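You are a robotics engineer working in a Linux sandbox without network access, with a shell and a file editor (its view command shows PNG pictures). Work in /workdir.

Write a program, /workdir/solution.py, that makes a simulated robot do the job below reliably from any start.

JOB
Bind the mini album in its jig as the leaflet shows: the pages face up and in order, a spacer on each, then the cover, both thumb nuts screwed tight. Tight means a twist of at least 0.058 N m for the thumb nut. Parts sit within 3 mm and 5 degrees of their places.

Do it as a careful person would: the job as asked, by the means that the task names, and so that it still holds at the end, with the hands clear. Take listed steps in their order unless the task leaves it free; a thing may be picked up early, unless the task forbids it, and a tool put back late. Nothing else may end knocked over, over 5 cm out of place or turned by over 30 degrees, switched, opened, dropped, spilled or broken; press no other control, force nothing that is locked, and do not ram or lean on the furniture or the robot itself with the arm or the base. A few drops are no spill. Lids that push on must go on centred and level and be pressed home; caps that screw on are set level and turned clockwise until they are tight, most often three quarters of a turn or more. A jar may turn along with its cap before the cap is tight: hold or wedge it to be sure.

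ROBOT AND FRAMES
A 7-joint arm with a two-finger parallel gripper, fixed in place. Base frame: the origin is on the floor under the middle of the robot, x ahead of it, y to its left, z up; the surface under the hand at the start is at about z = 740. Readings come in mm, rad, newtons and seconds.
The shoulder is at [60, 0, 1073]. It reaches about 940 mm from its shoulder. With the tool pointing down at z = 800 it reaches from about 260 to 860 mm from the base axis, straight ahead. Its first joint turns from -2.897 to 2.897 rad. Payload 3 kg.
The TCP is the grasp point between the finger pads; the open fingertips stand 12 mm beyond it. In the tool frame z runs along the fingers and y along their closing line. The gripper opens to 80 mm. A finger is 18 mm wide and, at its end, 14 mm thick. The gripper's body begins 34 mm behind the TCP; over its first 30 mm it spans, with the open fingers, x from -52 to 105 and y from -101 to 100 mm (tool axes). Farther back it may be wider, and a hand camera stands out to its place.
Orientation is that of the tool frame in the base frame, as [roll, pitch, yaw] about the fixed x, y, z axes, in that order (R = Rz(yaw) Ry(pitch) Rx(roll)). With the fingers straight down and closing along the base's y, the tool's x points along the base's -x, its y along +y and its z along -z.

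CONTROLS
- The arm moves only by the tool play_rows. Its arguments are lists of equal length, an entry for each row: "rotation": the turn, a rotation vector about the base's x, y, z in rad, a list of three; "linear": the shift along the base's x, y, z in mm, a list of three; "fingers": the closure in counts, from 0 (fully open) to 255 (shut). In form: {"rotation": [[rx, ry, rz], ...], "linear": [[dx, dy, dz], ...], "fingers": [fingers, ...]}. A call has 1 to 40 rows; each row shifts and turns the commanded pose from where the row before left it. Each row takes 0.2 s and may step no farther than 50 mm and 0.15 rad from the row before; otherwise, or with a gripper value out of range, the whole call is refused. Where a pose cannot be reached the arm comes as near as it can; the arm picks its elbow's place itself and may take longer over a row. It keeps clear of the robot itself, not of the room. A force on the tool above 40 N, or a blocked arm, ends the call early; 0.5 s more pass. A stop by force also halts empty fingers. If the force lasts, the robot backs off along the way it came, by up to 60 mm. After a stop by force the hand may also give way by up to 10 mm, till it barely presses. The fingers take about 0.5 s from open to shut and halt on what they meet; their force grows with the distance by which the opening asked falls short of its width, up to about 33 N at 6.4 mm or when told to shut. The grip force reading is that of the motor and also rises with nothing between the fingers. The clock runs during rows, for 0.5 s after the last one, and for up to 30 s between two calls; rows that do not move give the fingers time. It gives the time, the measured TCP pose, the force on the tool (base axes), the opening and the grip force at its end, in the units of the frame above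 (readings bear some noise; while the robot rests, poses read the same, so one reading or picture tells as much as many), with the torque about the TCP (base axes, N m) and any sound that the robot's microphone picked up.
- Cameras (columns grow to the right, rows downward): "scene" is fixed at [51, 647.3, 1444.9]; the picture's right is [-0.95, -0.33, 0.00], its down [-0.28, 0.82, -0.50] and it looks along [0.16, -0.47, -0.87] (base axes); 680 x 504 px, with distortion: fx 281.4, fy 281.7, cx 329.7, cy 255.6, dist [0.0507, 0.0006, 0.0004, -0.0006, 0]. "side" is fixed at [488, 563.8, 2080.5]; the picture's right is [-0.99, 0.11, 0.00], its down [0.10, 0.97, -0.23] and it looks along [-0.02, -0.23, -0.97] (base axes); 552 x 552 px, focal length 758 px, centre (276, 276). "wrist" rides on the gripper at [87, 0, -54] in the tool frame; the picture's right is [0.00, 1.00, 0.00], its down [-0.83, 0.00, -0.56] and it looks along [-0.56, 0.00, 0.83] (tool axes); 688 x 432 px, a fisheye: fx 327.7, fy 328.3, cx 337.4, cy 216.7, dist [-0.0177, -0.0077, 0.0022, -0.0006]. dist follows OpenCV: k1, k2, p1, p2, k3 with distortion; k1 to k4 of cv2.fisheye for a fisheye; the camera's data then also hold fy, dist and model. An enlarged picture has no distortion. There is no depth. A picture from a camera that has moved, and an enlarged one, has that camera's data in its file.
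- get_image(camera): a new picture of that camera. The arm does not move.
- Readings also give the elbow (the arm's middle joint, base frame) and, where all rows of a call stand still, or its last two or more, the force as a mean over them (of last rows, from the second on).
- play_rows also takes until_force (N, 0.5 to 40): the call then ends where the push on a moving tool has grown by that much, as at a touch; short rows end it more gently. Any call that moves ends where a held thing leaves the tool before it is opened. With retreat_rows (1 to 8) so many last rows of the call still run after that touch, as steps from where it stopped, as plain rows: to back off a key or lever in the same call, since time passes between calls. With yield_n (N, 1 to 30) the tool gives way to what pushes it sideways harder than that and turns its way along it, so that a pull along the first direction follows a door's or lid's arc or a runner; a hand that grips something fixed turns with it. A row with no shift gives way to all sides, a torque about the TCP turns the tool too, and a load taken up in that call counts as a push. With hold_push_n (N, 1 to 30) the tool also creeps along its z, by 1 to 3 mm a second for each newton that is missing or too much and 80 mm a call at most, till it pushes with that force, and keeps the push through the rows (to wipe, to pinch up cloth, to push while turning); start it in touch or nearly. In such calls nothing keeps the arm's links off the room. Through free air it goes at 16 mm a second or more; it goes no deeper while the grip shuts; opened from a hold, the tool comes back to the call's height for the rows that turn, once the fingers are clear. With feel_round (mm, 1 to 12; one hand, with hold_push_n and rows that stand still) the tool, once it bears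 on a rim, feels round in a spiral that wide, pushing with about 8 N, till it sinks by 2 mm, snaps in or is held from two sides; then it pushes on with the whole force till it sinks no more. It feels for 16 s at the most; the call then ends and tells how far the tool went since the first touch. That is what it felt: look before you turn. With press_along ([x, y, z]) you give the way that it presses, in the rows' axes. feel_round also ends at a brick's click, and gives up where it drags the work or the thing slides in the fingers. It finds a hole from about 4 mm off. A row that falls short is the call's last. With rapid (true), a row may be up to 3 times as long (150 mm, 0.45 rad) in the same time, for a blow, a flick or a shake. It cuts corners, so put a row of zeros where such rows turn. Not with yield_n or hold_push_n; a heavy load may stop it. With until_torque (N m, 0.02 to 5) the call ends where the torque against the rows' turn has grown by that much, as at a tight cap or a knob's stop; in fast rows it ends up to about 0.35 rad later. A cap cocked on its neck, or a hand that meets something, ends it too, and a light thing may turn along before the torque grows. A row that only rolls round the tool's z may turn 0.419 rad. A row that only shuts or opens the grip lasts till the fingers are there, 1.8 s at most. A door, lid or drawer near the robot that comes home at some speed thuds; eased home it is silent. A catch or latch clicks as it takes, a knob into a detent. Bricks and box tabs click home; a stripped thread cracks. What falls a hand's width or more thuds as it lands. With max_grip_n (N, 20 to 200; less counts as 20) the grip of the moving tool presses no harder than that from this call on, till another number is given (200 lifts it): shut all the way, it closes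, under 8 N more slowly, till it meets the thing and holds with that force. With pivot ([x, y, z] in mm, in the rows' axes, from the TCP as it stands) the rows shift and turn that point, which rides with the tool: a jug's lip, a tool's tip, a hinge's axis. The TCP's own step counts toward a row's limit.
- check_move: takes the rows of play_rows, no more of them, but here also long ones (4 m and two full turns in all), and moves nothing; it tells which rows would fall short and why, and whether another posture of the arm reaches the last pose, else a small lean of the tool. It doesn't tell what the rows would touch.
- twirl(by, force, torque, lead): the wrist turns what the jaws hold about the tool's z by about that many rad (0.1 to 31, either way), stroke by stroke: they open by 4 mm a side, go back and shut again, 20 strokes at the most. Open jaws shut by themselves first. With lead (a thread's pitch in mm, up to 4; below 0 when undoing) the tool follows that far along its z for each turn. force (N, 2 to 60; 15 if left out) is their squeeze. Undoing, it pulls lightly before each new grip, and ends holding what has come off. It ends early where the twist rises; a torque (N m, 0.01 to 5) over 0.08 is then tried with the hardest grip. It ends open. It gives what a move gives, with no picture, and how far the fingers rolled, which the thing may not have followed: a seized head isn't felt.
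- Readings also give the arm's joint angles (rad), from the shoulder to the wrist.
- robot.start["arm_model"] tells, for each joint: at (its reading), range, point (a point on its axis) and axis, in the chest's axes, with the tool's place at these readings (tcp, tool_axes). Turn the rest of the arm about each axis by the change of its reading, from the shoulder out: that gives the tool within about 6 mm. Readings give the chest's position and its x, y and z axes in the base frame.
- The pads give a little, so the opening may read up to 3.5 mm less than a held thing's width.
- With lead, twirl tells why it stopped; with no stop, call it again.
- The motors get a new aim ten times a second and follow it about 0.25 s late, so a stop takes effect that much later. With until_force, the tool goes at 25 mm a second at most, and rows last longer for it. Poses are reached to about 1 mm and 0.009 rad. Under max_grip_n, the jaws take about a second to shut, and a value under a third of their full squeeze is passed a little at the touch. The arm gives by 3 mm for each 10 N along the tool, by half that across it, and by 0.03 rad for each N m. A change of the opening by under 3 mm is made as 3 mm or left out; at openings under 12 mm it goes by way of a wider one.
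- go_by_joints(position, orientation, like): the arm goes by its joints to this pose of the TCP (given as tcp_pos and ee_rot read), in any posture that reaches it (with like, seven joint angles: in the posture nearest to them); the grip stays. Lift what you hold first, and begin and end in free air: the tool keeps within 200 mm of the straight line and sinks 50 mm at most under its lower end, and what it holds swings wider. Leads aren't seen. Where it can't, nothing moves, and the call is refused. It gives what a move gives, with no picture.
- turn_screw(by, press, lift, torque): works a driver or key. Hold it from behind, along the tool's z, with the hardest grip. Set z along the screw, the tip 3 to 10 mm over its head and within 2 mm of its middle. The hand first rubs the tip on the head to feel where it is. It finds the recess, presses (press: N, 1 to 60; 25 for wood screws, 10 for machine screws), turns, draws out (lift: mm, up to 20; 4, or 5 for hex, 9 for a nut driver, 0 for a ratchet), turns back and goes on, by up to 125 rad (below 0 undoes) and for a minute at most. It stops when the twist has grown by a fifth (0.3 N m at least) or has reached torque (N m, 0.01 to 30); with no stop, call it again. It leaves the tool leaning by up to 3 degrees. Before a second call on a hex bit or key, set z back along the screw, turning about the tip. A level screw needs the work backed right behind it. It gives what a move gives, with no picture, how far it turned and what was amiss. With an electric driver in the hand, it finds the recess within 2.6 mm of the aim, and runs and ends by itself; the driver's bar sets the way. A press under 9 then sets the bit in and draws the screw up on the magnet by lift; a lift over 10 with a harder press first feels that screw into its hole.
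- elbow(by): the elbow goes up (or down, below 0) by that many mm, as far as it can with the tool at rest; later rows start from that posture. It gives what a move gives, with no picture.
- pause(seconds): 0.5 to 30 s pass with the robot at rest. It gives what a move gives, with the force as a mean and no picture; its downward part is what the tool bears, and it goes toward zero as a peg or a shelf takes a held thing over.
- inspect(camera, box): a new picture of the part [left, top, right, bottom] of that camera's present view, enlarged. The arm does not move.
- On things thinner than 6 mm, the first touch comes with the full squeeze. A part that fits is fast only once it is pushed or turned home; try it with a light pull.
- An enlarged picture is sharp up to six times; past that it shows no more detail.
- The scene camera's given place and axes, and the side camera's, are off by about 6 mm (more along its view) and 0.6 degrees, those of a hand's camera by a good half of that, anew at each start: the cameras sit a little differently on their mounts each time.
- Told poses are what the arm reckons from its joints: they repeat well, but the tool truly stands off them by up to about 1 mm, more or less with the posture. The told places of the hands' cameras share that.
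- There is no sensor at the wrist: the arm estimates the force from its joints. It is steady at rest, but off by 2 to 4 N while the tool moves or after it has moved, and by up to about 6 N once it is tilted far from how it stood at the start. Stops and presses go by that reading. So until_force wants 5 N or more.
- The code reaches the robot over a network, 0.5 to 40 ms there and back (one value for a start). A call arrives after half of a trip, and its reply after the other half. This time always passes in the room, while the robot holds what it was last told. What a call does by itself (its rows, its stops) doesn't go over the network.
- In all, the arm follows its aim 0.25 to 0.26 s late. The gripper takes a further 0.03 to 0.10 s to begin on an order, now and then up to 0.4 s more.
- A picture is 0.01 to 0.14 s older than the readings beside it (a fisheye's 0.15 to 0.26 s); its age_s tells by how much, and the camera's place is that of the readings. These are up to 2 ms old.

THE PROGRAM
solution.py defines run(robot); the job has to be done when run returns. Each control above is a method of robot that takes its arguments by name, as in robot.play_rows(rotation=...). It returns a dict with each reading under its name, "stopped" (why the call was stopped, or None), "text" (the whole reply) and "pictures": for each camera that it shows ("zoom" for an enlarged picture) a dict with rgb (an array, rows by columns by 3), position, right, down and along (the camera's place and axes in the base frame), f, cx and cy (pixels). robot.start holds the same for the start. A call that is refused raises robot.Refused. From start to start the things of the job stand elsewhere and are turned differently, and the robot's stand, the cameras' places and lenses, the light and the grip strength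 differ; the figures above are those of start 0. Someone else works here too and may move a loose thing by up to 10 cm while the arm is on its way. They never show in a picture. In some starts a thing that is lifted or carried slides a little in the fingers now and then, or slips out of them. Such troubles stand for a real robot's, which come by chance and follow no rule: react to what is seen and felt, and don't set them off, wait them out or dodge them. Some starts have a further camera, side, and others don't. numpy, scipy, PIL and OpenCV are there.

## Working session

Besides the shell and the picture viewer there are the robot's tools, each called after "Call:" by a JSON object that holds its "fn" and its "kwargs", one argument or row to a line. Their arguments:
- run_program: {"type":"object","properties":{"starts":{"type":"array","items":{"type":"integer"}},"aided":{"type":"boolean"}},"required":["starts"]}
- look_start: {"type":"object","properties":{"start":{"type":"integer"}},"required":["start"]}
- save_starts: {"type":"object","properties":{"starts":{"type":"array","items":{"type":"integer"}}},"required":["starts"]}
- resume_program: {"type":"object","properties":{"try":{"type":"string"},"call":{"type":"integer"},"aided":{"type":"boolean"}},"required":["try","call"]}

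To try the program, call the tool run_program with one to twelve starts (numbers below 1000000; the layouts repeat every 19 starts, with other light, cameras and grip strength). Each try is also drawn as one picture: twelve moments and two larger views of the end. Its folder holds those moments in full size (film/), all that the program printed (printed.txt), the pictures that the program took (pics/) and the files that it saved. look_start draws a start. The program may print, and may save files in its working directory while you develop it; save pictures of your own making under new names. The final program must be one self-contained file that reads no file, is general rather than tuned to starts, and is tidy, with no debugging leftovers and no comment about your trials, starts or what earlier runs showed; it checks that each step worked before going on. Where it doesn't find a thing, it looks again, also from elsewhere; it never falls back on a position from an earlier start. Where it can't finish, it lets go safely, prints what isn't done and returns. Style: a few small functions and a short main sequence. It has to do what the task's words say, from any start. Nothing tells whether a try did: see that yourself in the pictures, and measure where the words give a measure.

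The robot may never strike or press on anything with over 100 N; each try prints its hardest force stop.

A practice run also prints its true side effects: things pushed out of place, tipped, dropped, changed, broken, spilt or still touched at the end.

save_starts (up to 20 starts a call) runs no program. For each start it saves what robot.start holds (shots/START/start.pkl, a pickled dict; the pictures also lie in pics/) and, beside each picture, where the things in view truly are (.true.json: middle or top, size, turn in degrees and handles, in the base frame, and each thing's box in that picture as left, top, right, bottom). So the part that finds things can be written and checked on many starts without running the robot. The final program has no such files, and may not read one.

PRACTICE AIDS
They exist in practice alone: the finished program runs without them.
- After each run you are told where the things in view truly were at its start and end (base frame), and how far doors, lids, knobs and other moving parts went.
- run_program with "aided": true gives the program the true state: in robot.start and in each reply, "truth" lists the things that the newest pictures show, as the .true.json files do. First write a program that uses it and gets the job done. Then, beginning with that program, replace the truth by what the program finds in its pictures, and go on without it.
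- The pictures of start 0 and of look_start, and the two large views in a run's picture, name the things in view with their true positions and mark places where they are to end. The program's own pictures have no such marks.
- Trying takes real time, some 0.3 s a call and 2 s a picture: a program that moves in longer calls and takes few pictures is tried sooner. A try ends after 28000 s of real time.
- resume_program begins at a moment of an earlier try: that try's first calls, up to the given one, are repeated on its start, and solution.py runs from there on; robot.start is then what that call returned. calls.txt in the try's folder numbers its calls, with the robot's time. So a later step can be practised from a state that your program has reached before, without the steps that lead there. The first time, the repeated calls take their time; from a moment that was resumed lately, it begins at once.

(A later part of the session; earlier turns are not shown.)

View /workdir/v/side0.png

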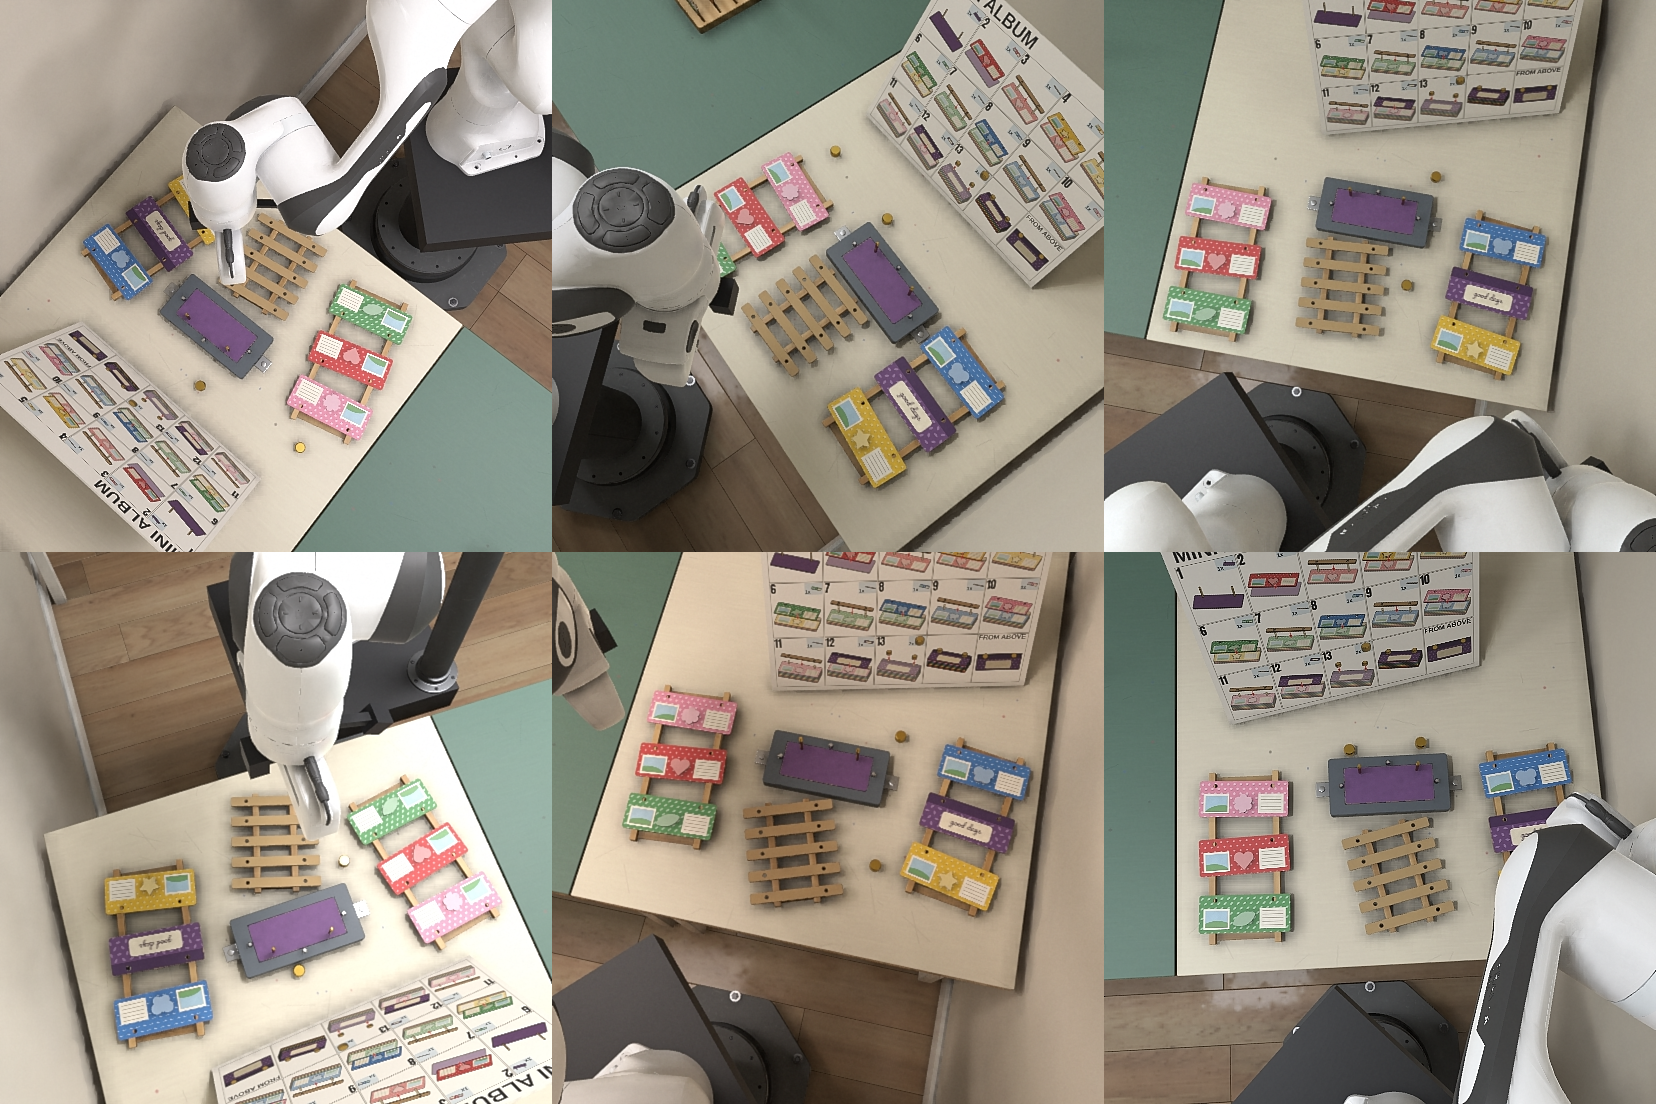

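View /workdir/v/side1.png

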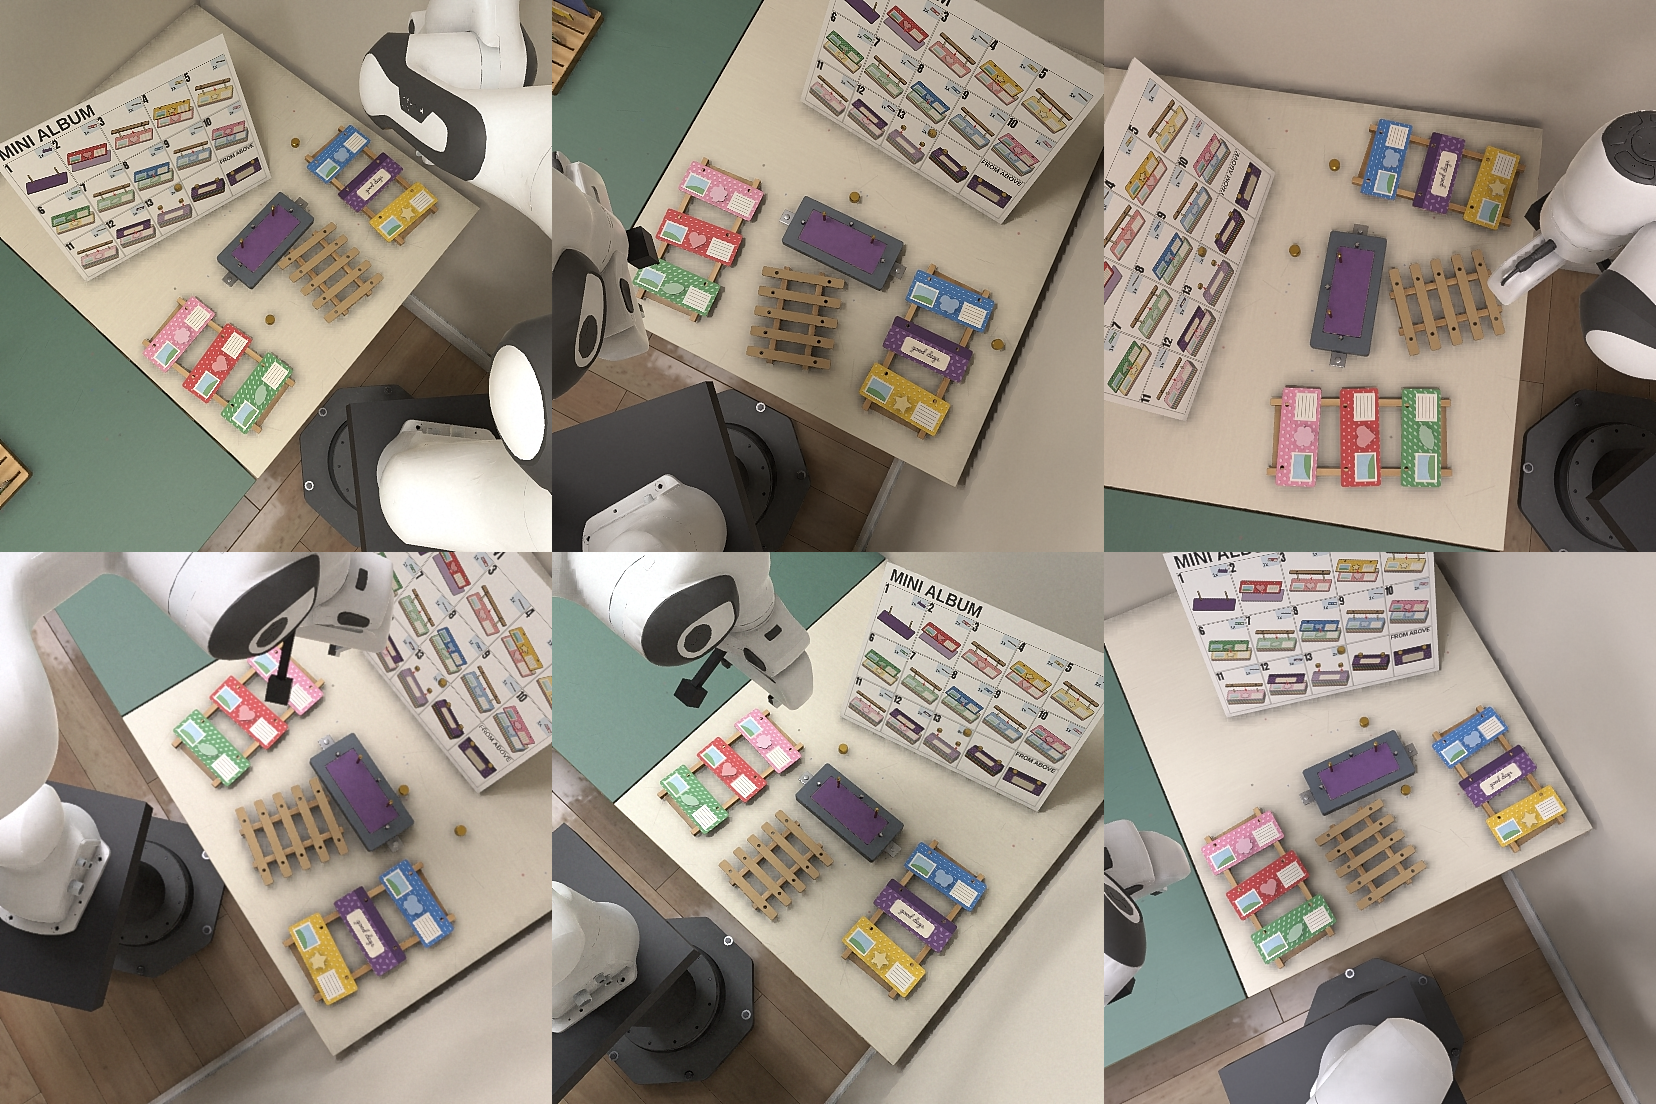

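View /workdir/v/scene0.png

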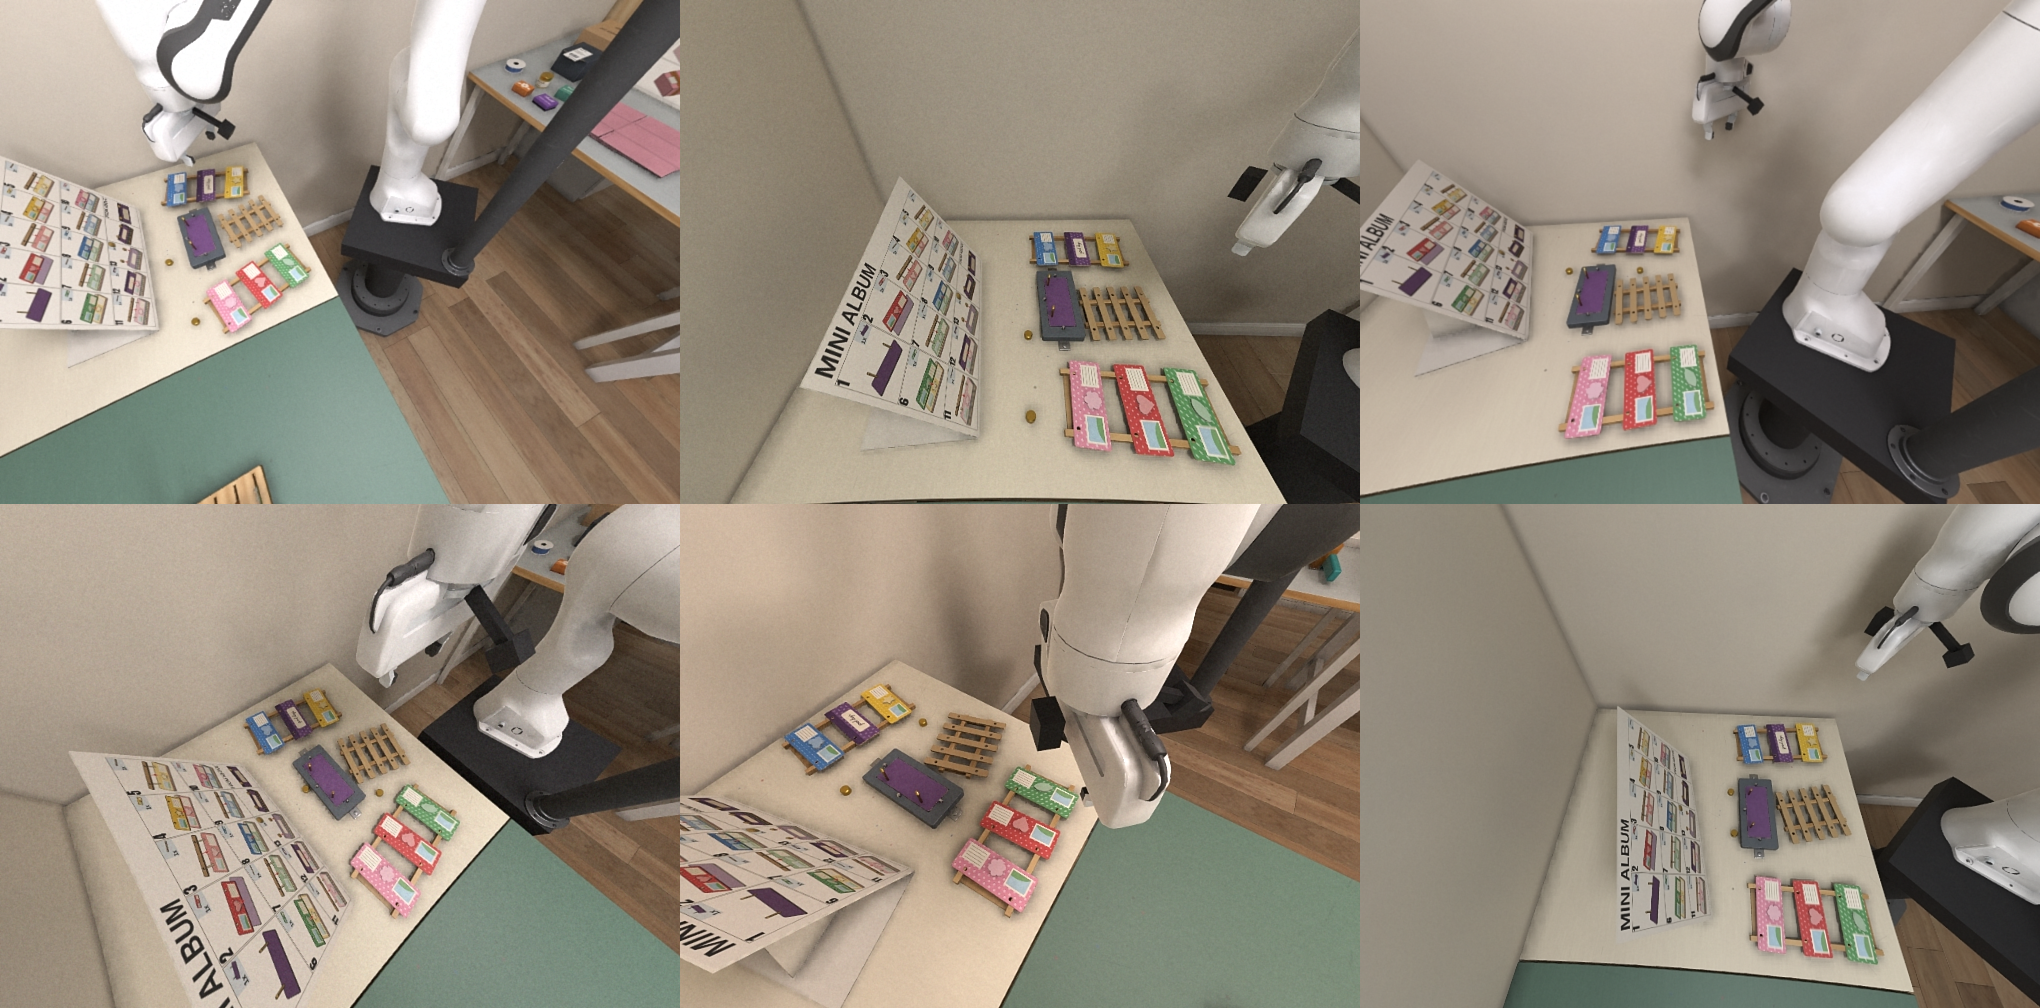

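View /workdir/v/wrist0.png

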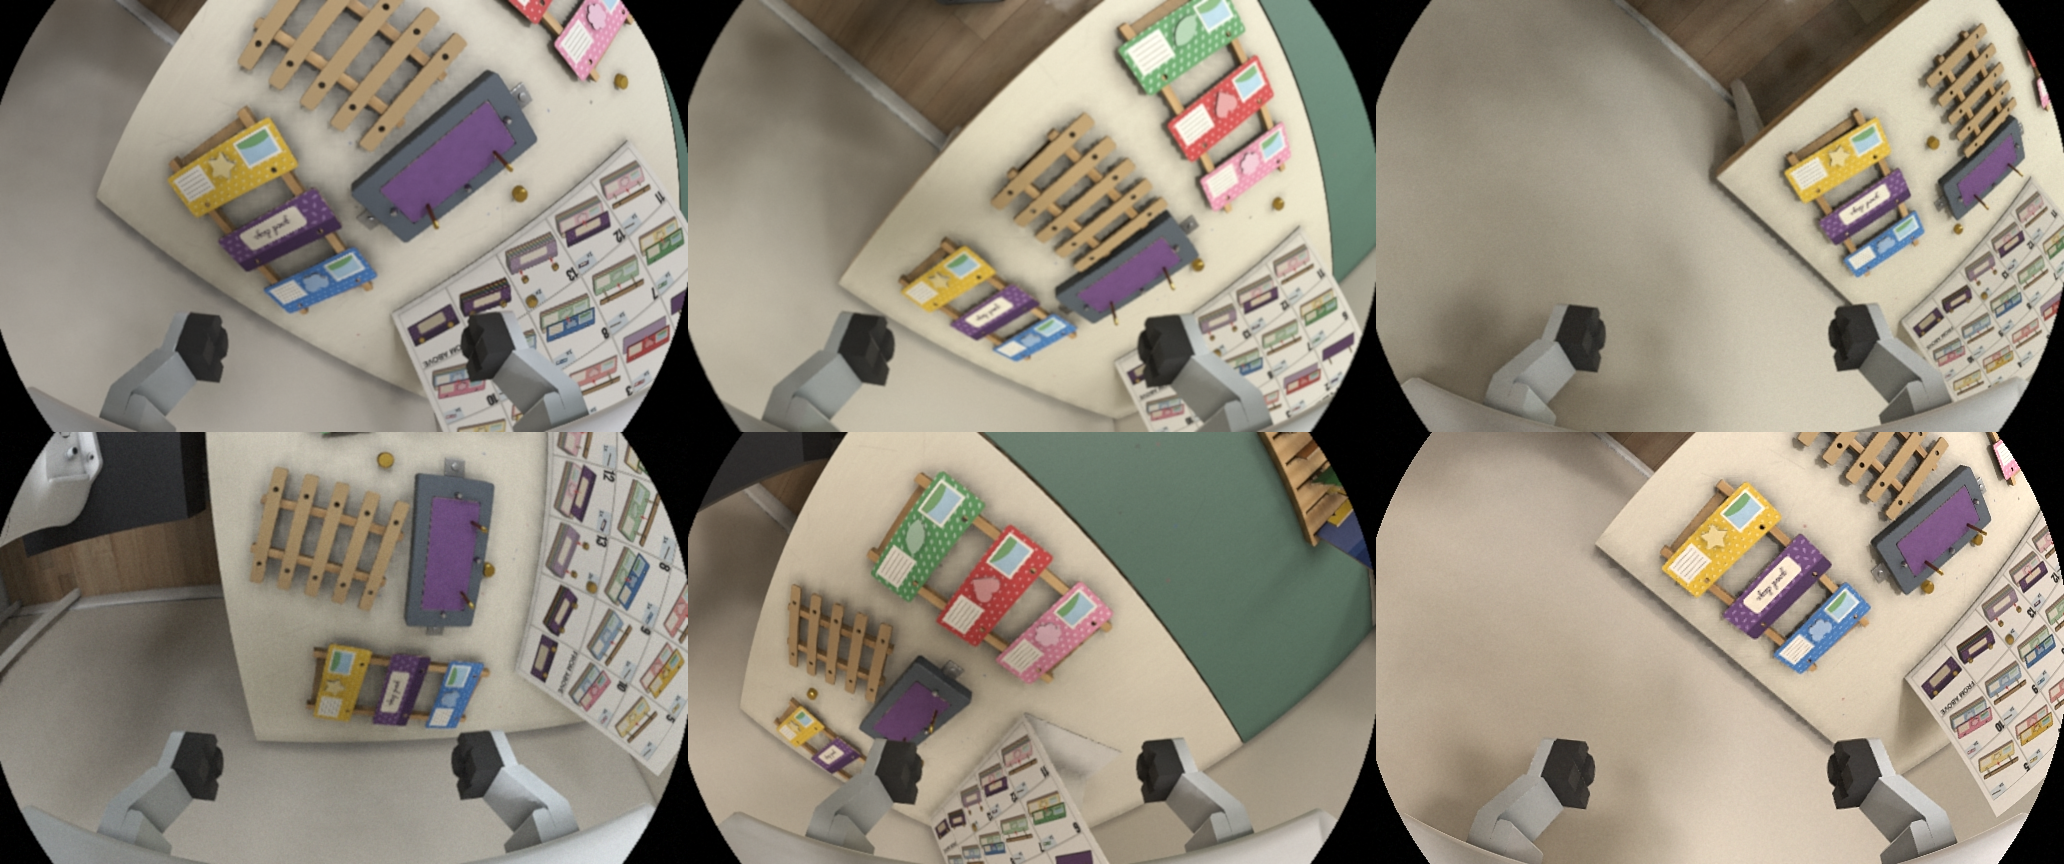

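```bash
cd /workdir; cat > explore1.py <<'E'
import numpy as np, pickle
from scipy.spatial.transform import Rotation as Rot
def down(yaw):
    return Rot.from_euler('z',yaw)*Rot.from_euler('y',np.pi)
class Arm:
    def __init__(s,robot):
        s.r=robot; s.last=robot.start; s.f=0
        s.p=np.array(robot.start['tcp_pos']); s.R=Rot.from_euler('xyz',robot.start['ee_rot'])
    def go(s,p,R=None,step=40,**kw):
        R=s.R if R is None else R
        d=np.array(p,float)-s.p; w=(R*s.R.inv()).as_rotvec()
        n=int(max(1,np.ceil(np.linalg.norm(d)/step),np.ceil(np.linalg.norm(w)/0.14)))
        s.last=s.r.play_rows(rotation=[(w/n).tolist()]*n,linear=[(d/n).tolist()]*n,fingers=[s.f]*n,**kw)
        s.p=np.array(p,float); s.R=R
        print(s.last['text'],list(s.last['pictures'])); print('want',s.p,R.as_euler('xyz'))
def run(robot):
    a=Arm(robot)
    T={t['name']:t for t in robot.start['truth']}
    print(robot.start['truth'])
    b=T['album back']; c=np.array(b['centre']); y=np.radians(b['yaw'])
    ex=np.array([np.cos(y),np.sin(y),0]); ey=np.array([-np.sin(y),np.cos(y),0])
    a.go(c+[0,0,220],down(y+np.pi/2)*Rot.from_euler('y',-0.5))
    a.go(c+[0,0,220],down(y+np.pi/2)*Rot.from_euler('y',-0.5))
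    r=robot.get_image(camera='wrist'); print(r['text'])
    r=robot.inspect(camera='wrist',box=[144,90,544,400]); print(r['text'],{k:(v if k!='rgb' else v.shape) for k,v in r['pictures']['zoom'].items()})
    a.go(c+[0,0,120],down(y))
    a.go(c+[0,0,50],down(y))
    r=robot.get_image(camera='wrist')
    r=robot.inspect(camera='wrist',box=[244,60,444,330]); print(r['text'],{k:(v if k!='rgb' else v.shape) for k,v in r['pictures']['zoom'].items()})
    for n in ('star page','album cover','spacer rest','thumb nut'):
        t=T[n]; p=np.array(t['centre']); yy=np.radians(t['yaw']) if n!='thumb nut' else y
        a.go([a.p[0],a.p[1],880]); a.go([p[0],p[1],880],down(yy)); a.go([p[0],p[1],790])
        r=robot.get_image(camera='wrist')
        r=robot.inspect(camera='wrist',box=[224,60,464,330] if n!='thumb nut' else [280,130,400,250])
    a.go([a.p[0],a.p[1],950])
E
cp explore1.py solution.py
```

```text
(no output)
```

Call:
{"fn": "run_program", "kwargs": {
  "starts": [0],
  "aided": true
}}

```text
start 0: the program ran to its end; ended at 24 s after 29 calls; force stops 0; side effects: none; picture: runs/002_start0/film.png
truly, at the start (base frame, mm): heart page middle [331.0, 414.0, 755.0], turned -29.0 degrees; spacer strip middle [408.0, 176.0, 754.0], turned -37.0 degrees; star page middle [570.0, 105.0, 755.0], turned -64.0 degrees; spacer strip middle [428.0, 204.0, 754.0], turned -37.0 degrees; leaf page middle [285.0, 337.0, 755.0], turned -32.0 degrees; spacer strip middle [449.0, 231.0, 754.0], turned -37.0 degrees; butterfly page middle [726.0, 193.0, 755.0], turned -58.0 degrees; spacer strip middle [469.0, 258.0, 754.0], turned -37.0 degrees; flower page middle [377.0, 491.0, 755.0], turned -33.0 degrees; spacer strip middle [489.0, 285.0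, 754.0], turned -37.0 degrees; album cover middle [648.0, 149.0, 753.0], turned -60.0 degrees; thumb nut middle [436.0, 554.0, 746.0], turned 18.0 degrees; thumb nut middle [597.0, 430.0, 746.0], turned 108.0 degrees; spacer rest middle [449.0, 231.0, 746.0], turned -37.0 degrees; album back middle [559.0, 329.0, 778.0], turned -45.0 degrees; page rest middle [648.0, 149.0, 746.0], turned -61.0 degrees
truly, at the end (base frame, mm): heart page middle [331.0, 414.0, 755.0], turned -29.0 degrees; spacer strip middle [408.0, 176.0, 754.0], turned -37.0 degrees; star page middle [570.0, 105.0, 755.0], turned -64.0 degrees; spacer strip middle [428.0, 204.0, 754.0], turned -37.0 degrees; leaf page middle [285.0, 337.0, 755.0], turned -32.0 degrees; spacer strip middle [449.0, 231.0, 754.0], turned -37.0 degrees; butterfly page middle [726.0, 193.0, 755.0], turned -58.0 degrees; spacer strip middle [469.0, 258.0, 754.0], turned -37.0 degrees; flower page middle [377.0, 491.0, 755.0], turned -33.0 degrees; spacer strip middle [489.0, 285.0, 754.0], turned -37.0 degrees; album cover middle [648.0, 149.0, 753.0], turned -60.0 degrees; thumb nut middle [436.0, 554.0, 746.0], turned 18.0 degrees; thumb nut middle [597.0, 430.0, 746.0], turned 108.0 degrees; leaflet middle [723.0, 513.0, 873.0], turned -46.0 degrees; album back middle [559.0, 329.0, 778.0], turned -45.0 degrees; spacer rest middle [449.0, 231.0, 746.0], turned -37.0 degrees
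.0], [0.0, 0.0, 1.0]] []
want [449. 231. 880.] [3.14159265e+00 2.22044605e-16 2.49582083e+00]
clock: 18.1
tcp_pos: [449.0, 230.9, 790.6]
ee_rot: [-3.14, 0.0, 2.496]
force: [-0.2, 0.2, 1.7]
moment: [0.09, 0.01, 0.03]
width: 80.0
grasp_force: 0.1
joint angles: [0.674, 0.335, -0.113, 2.532, 0.131, 0.281, 1.087]
elbow: [207.0, 106.2, 1345.0]
joints allow a turn about the tool's z of: [1.745, -5.585]
chest position: [-0.0, -0.0, 1073.1]
chest axes: [[1.0, 0.0, 0.0], [0.0, 1.0, 0.0], [0.0, 0.0, 1.0]] []
want [449. 231. 790.] [3.14159265e+00 2.22044605e-16 2.49582083e+00]
clock: 19.2
tcp_pos: [448.0, 231.0, 880.2]
ee_rot: [-3.138, 0.0, 2.496]
force: [0.0, -1.4, 1.7]
moment: [0.26, 0.11, 0.03]
width: 80.0
grasp_force: 0.1
joint angles: [0.712, 0.073, -0.173, 2.56, 0.021, 0.513, 1.168]
elbow: [147.9, 57.1, 1382.0]
joints allow a turn about the tool's z of: [0.873, -4.712]
chest position: [-0.0, -0.0, 1073.1]
chest axes: [[1.0, 0.0, 0.0], [0.0, 1.0, 0.0], [0.0, 0.0, 1.0]] []
want [449. 231. 880.] [3.14159265e+00 2.22044605e-16 2.49582083e+00]
clock: 21.2
tcp_pos: [596.1, 429.8, 879.8]
ee_rot: [-3.139, 0.002, 2.356]
force: [-0.6, 0.0, 1.3]
moment: [0.11, -0.01, -0.04]
width: 80.0
grasp_force: 0.0
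joint angles: [0.801, 0.649, -0.147, 1.641, 0.113, 0.862, 1.396]
elbow: [246.9, 175.0, 1275.0]
joints allow a turn about the tool's z of: [1.047, -5.585]
chest position: [-0.0, -0.0, 1073.1]
chest axes: [[1.0, 0.0, 0.0], [0.0, 1.0, 0.0], [0.0, 0.0, 1.0]] []
want [597. 430. 880.] [3.14159265e+00 2.22044605e-16 2.35619449e+00]
clock: 22.3
tcp_pos: [596.6, 430.1, 790.4]
ee_rot: [3.14, 0.002, 2.356]
force: [0.6, 1.2, 1.4]
moment: [-0.11, 0.16, 0.04]
width: 80.0
grasp_force: 0.1
joint angles: [0.784, 0.81, -0.124, 1.62, 0.134, 0.717, 1.382]
elbow: [269.0, 194.0, 1232.2]
joints allow a turn about the tool's z of: [1.047, -5.585]
chest position: [-0.0, -0.0, 1073.1]
chest axes: [[1.0, 0.0, 0.0], [0.0, 1.0, 0.0], [0.0, 0.0, 1.0]] []
want [597. 430. 790.] [3.14159265e+00 2.22044605e-16 2.35619449e+00]
clock: 23.7
tcp_pos: [595.8, 430.0, 950.2]
ee_rot: [3.141, 0.002, 2.358]
force: [0.2, 1.3, 0.3]
moment: [-0.12, 0.03, 0.01]
width: 80.0
grasp_force: 0.0
joint angles: [0.803, 0.546, -0.15, 1.616, 0.091, 0.984, 1.407]
elbow: [231.0, 160.1, 1300.9]
joints allow a turn about the tool's z of: [0.698, -5.585]
chest position: [0.1, 0.1, 1073.1]
chest axes: [[1.0, 0.0, -0.0001], [0.0, 1.0, -0.0001], [0.0001, 0.0001, 1.0]] []
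want [597. 430. 950.] [3.14159265e+00 2.22044605e-16 2.35619449e+00]
```

```bash
cd /workdir; ls -R runs/002_start0 | head -80; head -c 3000 runs/002_start0/printed.txt | tail -c 10; grep -n -A12 -i "zoom\|enlarg" runs/002_start0/printed.txt | head -60; cat runs/002_start0/calls.txt | cut -c1-200 | head -12
```

```text
runs/002_start0:
calls.txt
film
film.png
pics
printed.txt
solution.py

runs/002_start0/film:
00_0s.png
01_0s.png
02_6s.png
03_6s.png
04_12s.png
05_12s.png
06_17s.png
07_17s.png
08_22s.png
09_22s.png
10_24s.png
11_24s.png

runs/002_start0/pics:
000_scene.json
000_scene.png
000_side.json
000_side.png
000_wrist.json
000_wrist.png
003_wrist.json
003_wrist.png
004_zoom.json
004_zoom.png
008_wrist.json
008_wrist.png
009_zoom.json
009_zoom.png
013_wrist.json
013_wrist.png
014_zoom.json
014_zoom.png
019_wrist.json
019_wrist.png
020_zoom.json
020_zoom.png
025_wrist.json
025_wrist.png
026_zoom.json
026_zoom.png
031_wrist.json
031_wrist.png
032_zoom.json
032_zoom.png
.0, 1379.91 1.9 s play_rows
2 2.7 s play_rows
3 2.7 s get_image
4 2.7 s inspect
5 5.6 s play_rows
6 6.6 s play_rows
7 6.6 s get_image
8 6.6 s inspect
9 7.5 s play_rows
10 9.3 s play_rows
11 10.4 s play_rows
12 10.4 s get_image
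```

```bash
cd /workdir; cat runs/002_start0/pics/{004,009,014,032}_zoom.json runs/002_start0/pics/008_wrist.json; grep -n "'rgb'" runs/002_start0/printed.txt | cut -c1-900; grep -n -B3 "'rgb'" runs/002_start0/printed.txt | cut -c1-300 | head
```

```text
{"position": [487.9, 257.4, 1002.8], "right": [-0.7089, 0.7053, 0.0043], "down": [0.3259, 0.3221, 0.8888], "along": [0.6254, 0.6315, -0.4582], "f": 417.3, "cx": 327.8, "cy": 285.6, "age_s": 0.19}{"position": [498.7, 390.1, 881.1], "right": [0.7091, 0.7051, 0.0019], "down": [0.5826, -0.5873, 0.5618], "along": [0.3973, -0.3973, -0.8273], "f": 749.0, "cx": 325.3, "cy": 406.8, "age_s": 0.189}{"position": [532.0, 182.4, 842.8], "right": [0.8985, 0.4389, 0.0031], "down": [0.3618, -0.7446, 0.5609], "along": [0.2485, -0.5029, -0.8278], "f": 735.4, "cx": 324.8, "cy": 406.9, "age_s": 0.176}{"position": [535.4, 491.0, 842.4], "right": [0.7068, 0.7074, 0.0019], "down": [0.5835, -0.5845, 0.5639], "along": [0.4, -0.3975, -0.8259], "f": 1811.7, "cx": 328.4, "cy": 498.9, "age_s": 0.184}{"position": [498.8, 390.2, 881.2], "right": [0.7091, 0.7051, 0.0024], "down": [0.5824, -0.5874, 0.5619], "along": [0.3976, -0.397, -0.8272], "f": 327.7, "cx": 337.4, "cy": 216.7, "fy": 328.3, "dist": [-0.0177, -0.0077, 0.0022, -0.0006], "model": "fisheye", "age_s": 0.203}30:1.27 times; it has an f, cx and cy of its own {'position': array([ 487.9,  257.4, 1002.8]), 'right': array([-0.7089,  0.7053,  0.0043]), 'down': array([0.3259, 0.3221, 0.8888]), 'along': array([ 0.6254,  0.6315, -0.4582]), 'f': 417.3, 'cx': 327.8, 'cy': 285.6, 'age_s': 0.19, 'rgb': (688, 688, 3)}
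57:2.29 times; it has an f, cx and cy of its own {'position': array([498.7, 390.1, 881.1]), 'right': array([0.7091, 0.7051, 0.0019]), 'down': array([ 0.5826, -0.5873,  0.5618]), 'along': array([ 0.3973, -0.3973, -0.8273]), 'f': 749.0, 'cx': 325.3, 'cy': 406.8, 'age_s': 0.189, 'rgb': (688, 688, 3)}
27-chest axes: [[1.0, 0.0, 0.0], [0.0, 1.0, 0.0], [0.0, 0.0, 1.0]] []
28-want [559. 329. 998.] [-3.14159265  0.5        -2.35619449]
29-taken
30:1.27 times; it has an f, cx and cy of its own {'position': array([ 487.9,  257.4, 1002.8]), 'right': array([-0.7089,  0.7053,  0.0043]), 'down': array([0.3259, 0.3221, 0.8888]), 'along': array([ 0.6254,  0.6315, -0.4582]), 'f': 417.3, 'cx': 327.8, 'cy': 285.6, 'age_s': 0.19, 'rgb': (688, 688, 3)}
--
54-chest position: [-0.0, -0.0, 1073.1]
55-chest axes: [[1.0, 0.0, 0.0], [0.0, 1.0, 0.0], [0.0, 0.0, 1.0]] []
56-want [559. 329. 828.] [3.14159265e+00 2.22044605e-16 2.35619449e+00]
57:2.29 times; it has an f, cx and cy of its own {'position': array([498.7, 390.1, 881.1]), 'right': array([0.7091, 0.7051, 0.0019]), 'down': array([ 0.5826, -0.5873,  0.5618]), 'along': array([ 0.3973, -0.3973, -0.8273]), 'f': 749.0, 'cx': 325.3, 'cy': 406.8, 'age_s': 0.189, 'rgb': (688, 688, 3)}
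```

View /workdir/runs/002_start0/pics/004_zoom.png

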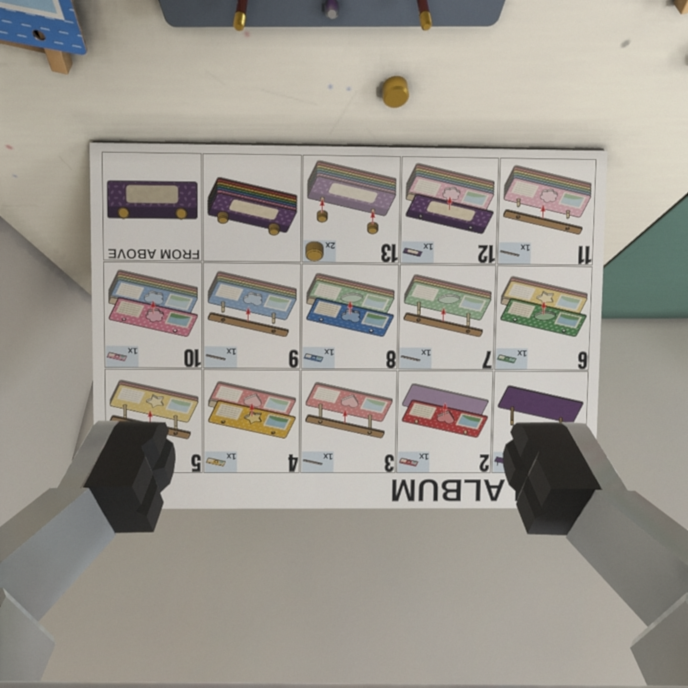

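View /workdir/runs/002_start0/pics/009_zoom.png

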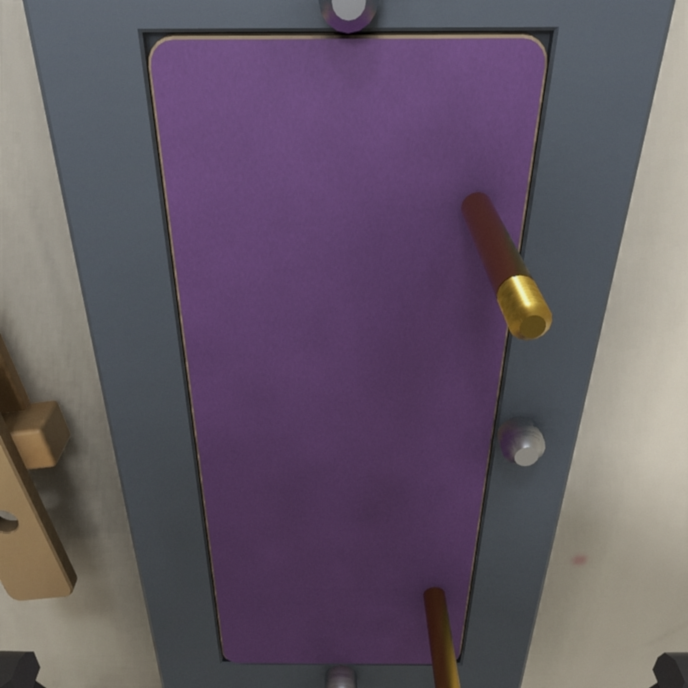

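View /workdir/runs/002_start0/pics/014_zoom.png

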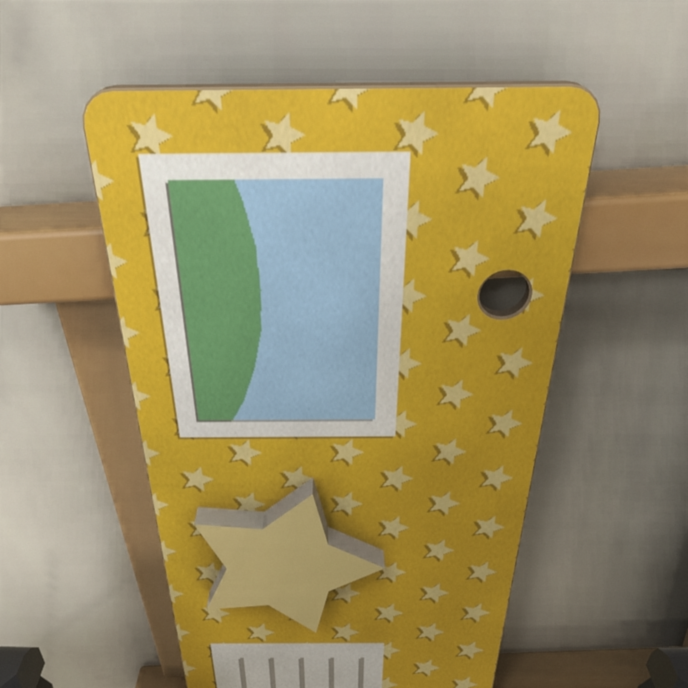

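```bash
cd /workdir; cat > tl.py <<'E'
import numpy as np, cv2, json
def load(path):
    c=json.load(open(path+'.json'))
    for k in ('position','right','down','along','dist'):
        if k in c: c[k]=np.array(c[k],float)
    c['rgb']=cv2.imread(path+'.png')[:,:,::-1].copy()
    return c
def project(c,P):
    P=np.asarray(P,float); d=P-c['position']
    x,y,z=d@c['right'],d@c['down'],d@c['along']
    m=c.get('model')
    if m=='fisheye':
        r=np.hypot(x,y)+1e-9; t=np.arctan2(r,z); k=c['dist']
        td=t*(1+k[0]*t**2+k[1]*t**4+k[2]*t**6+k[3]*t**8); u,v=x/r*td,y/r*td
    else:
        z=np.maximum(z,1e-3); u,v=x/z,y/z
        if 'dist' in c:
            k1,k2,p1,p2,k3=c['dist']; r2=u*u+v*v; s=1+k1*r2+k2*r2**2+k3*r2**3
            u,v=u*s+2*p1*u*v+p2*(r2+2*u*u),v*s+p1*(r2+2*v*v)+2*p2*u*v
    return np.stack([c['cx']+c['f']*u,c['cy']+c.get('fy',c['f'])*v],-1)
def ortho(c,centre,yaw,size,res,grid=None):
    w,h=int(size[0]/res),int(size[1]/res)
    ex=np.array([np.cos(yaw),np.sin(yaw),0]); ey=np.array([-np.sin(yaw),np.cos(yaw),0])
    X,Y=np.meshgrid((np.arange(w)-w/2)*res,-(np.arange(h)-h/2)*res)
    uv=project(c,np.array(centre,float)+X[...,None]*ex+Y[...,None]*ey).astype(np.float32)
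    im=cv2.remap(c['rgb'],uv[...,0],uv[...,1],cv2.INTER_CUBIC)
    if grid:
        for g in range(-200,201,grid):
            x=int(round(w/2+g/res)); y=int(round(h/2-g/res))
            if 0<=x<w: im[::4,x]=(0,255,255); cv2.putText(im,str(g),(x+2,12),0,0.35,(0,255,255))
            if 0<=y<h: im[y,::4]=(0,255,255); cv2.putText(im,str(g),(2,y-2),0,0.35,(0,255,255))
    return im
def save(n,im): cv2.imwrite(n,np.ascontiguousarray(im[:,:,::-1]))
E
python3 - <<'E'
import sys; sys.path.insert(0,'/workdir')
from tl import *
d='/workdir/runs/002_start0/pics/'
r=np.radians
ims=[ortho(load(d+'008_wrist'),[559,329,759],r(-45),(200,100),0.25,10),ortho(load(d+'013_wrist'),[570,105,754],r(-64),(200,100),0.25,10),
ortho(load(d+'019_wrist'),[648,149,755],r(-60),(200,100),0.25,10),ortho(load(d+'025_wrist'),[449,231,756],r(-37),(200,100),0.25,10)]
save('/workdir/v/a.png',np.vstack([np.hstack(ims[:2]),np.hstack(ims[2:])]))
save('/workdir/v/b.png',np.hstack([load(d+n)['rgb'] for n in ('020_zoom','032_zoom')]))
E
```

```text
(no output)
```

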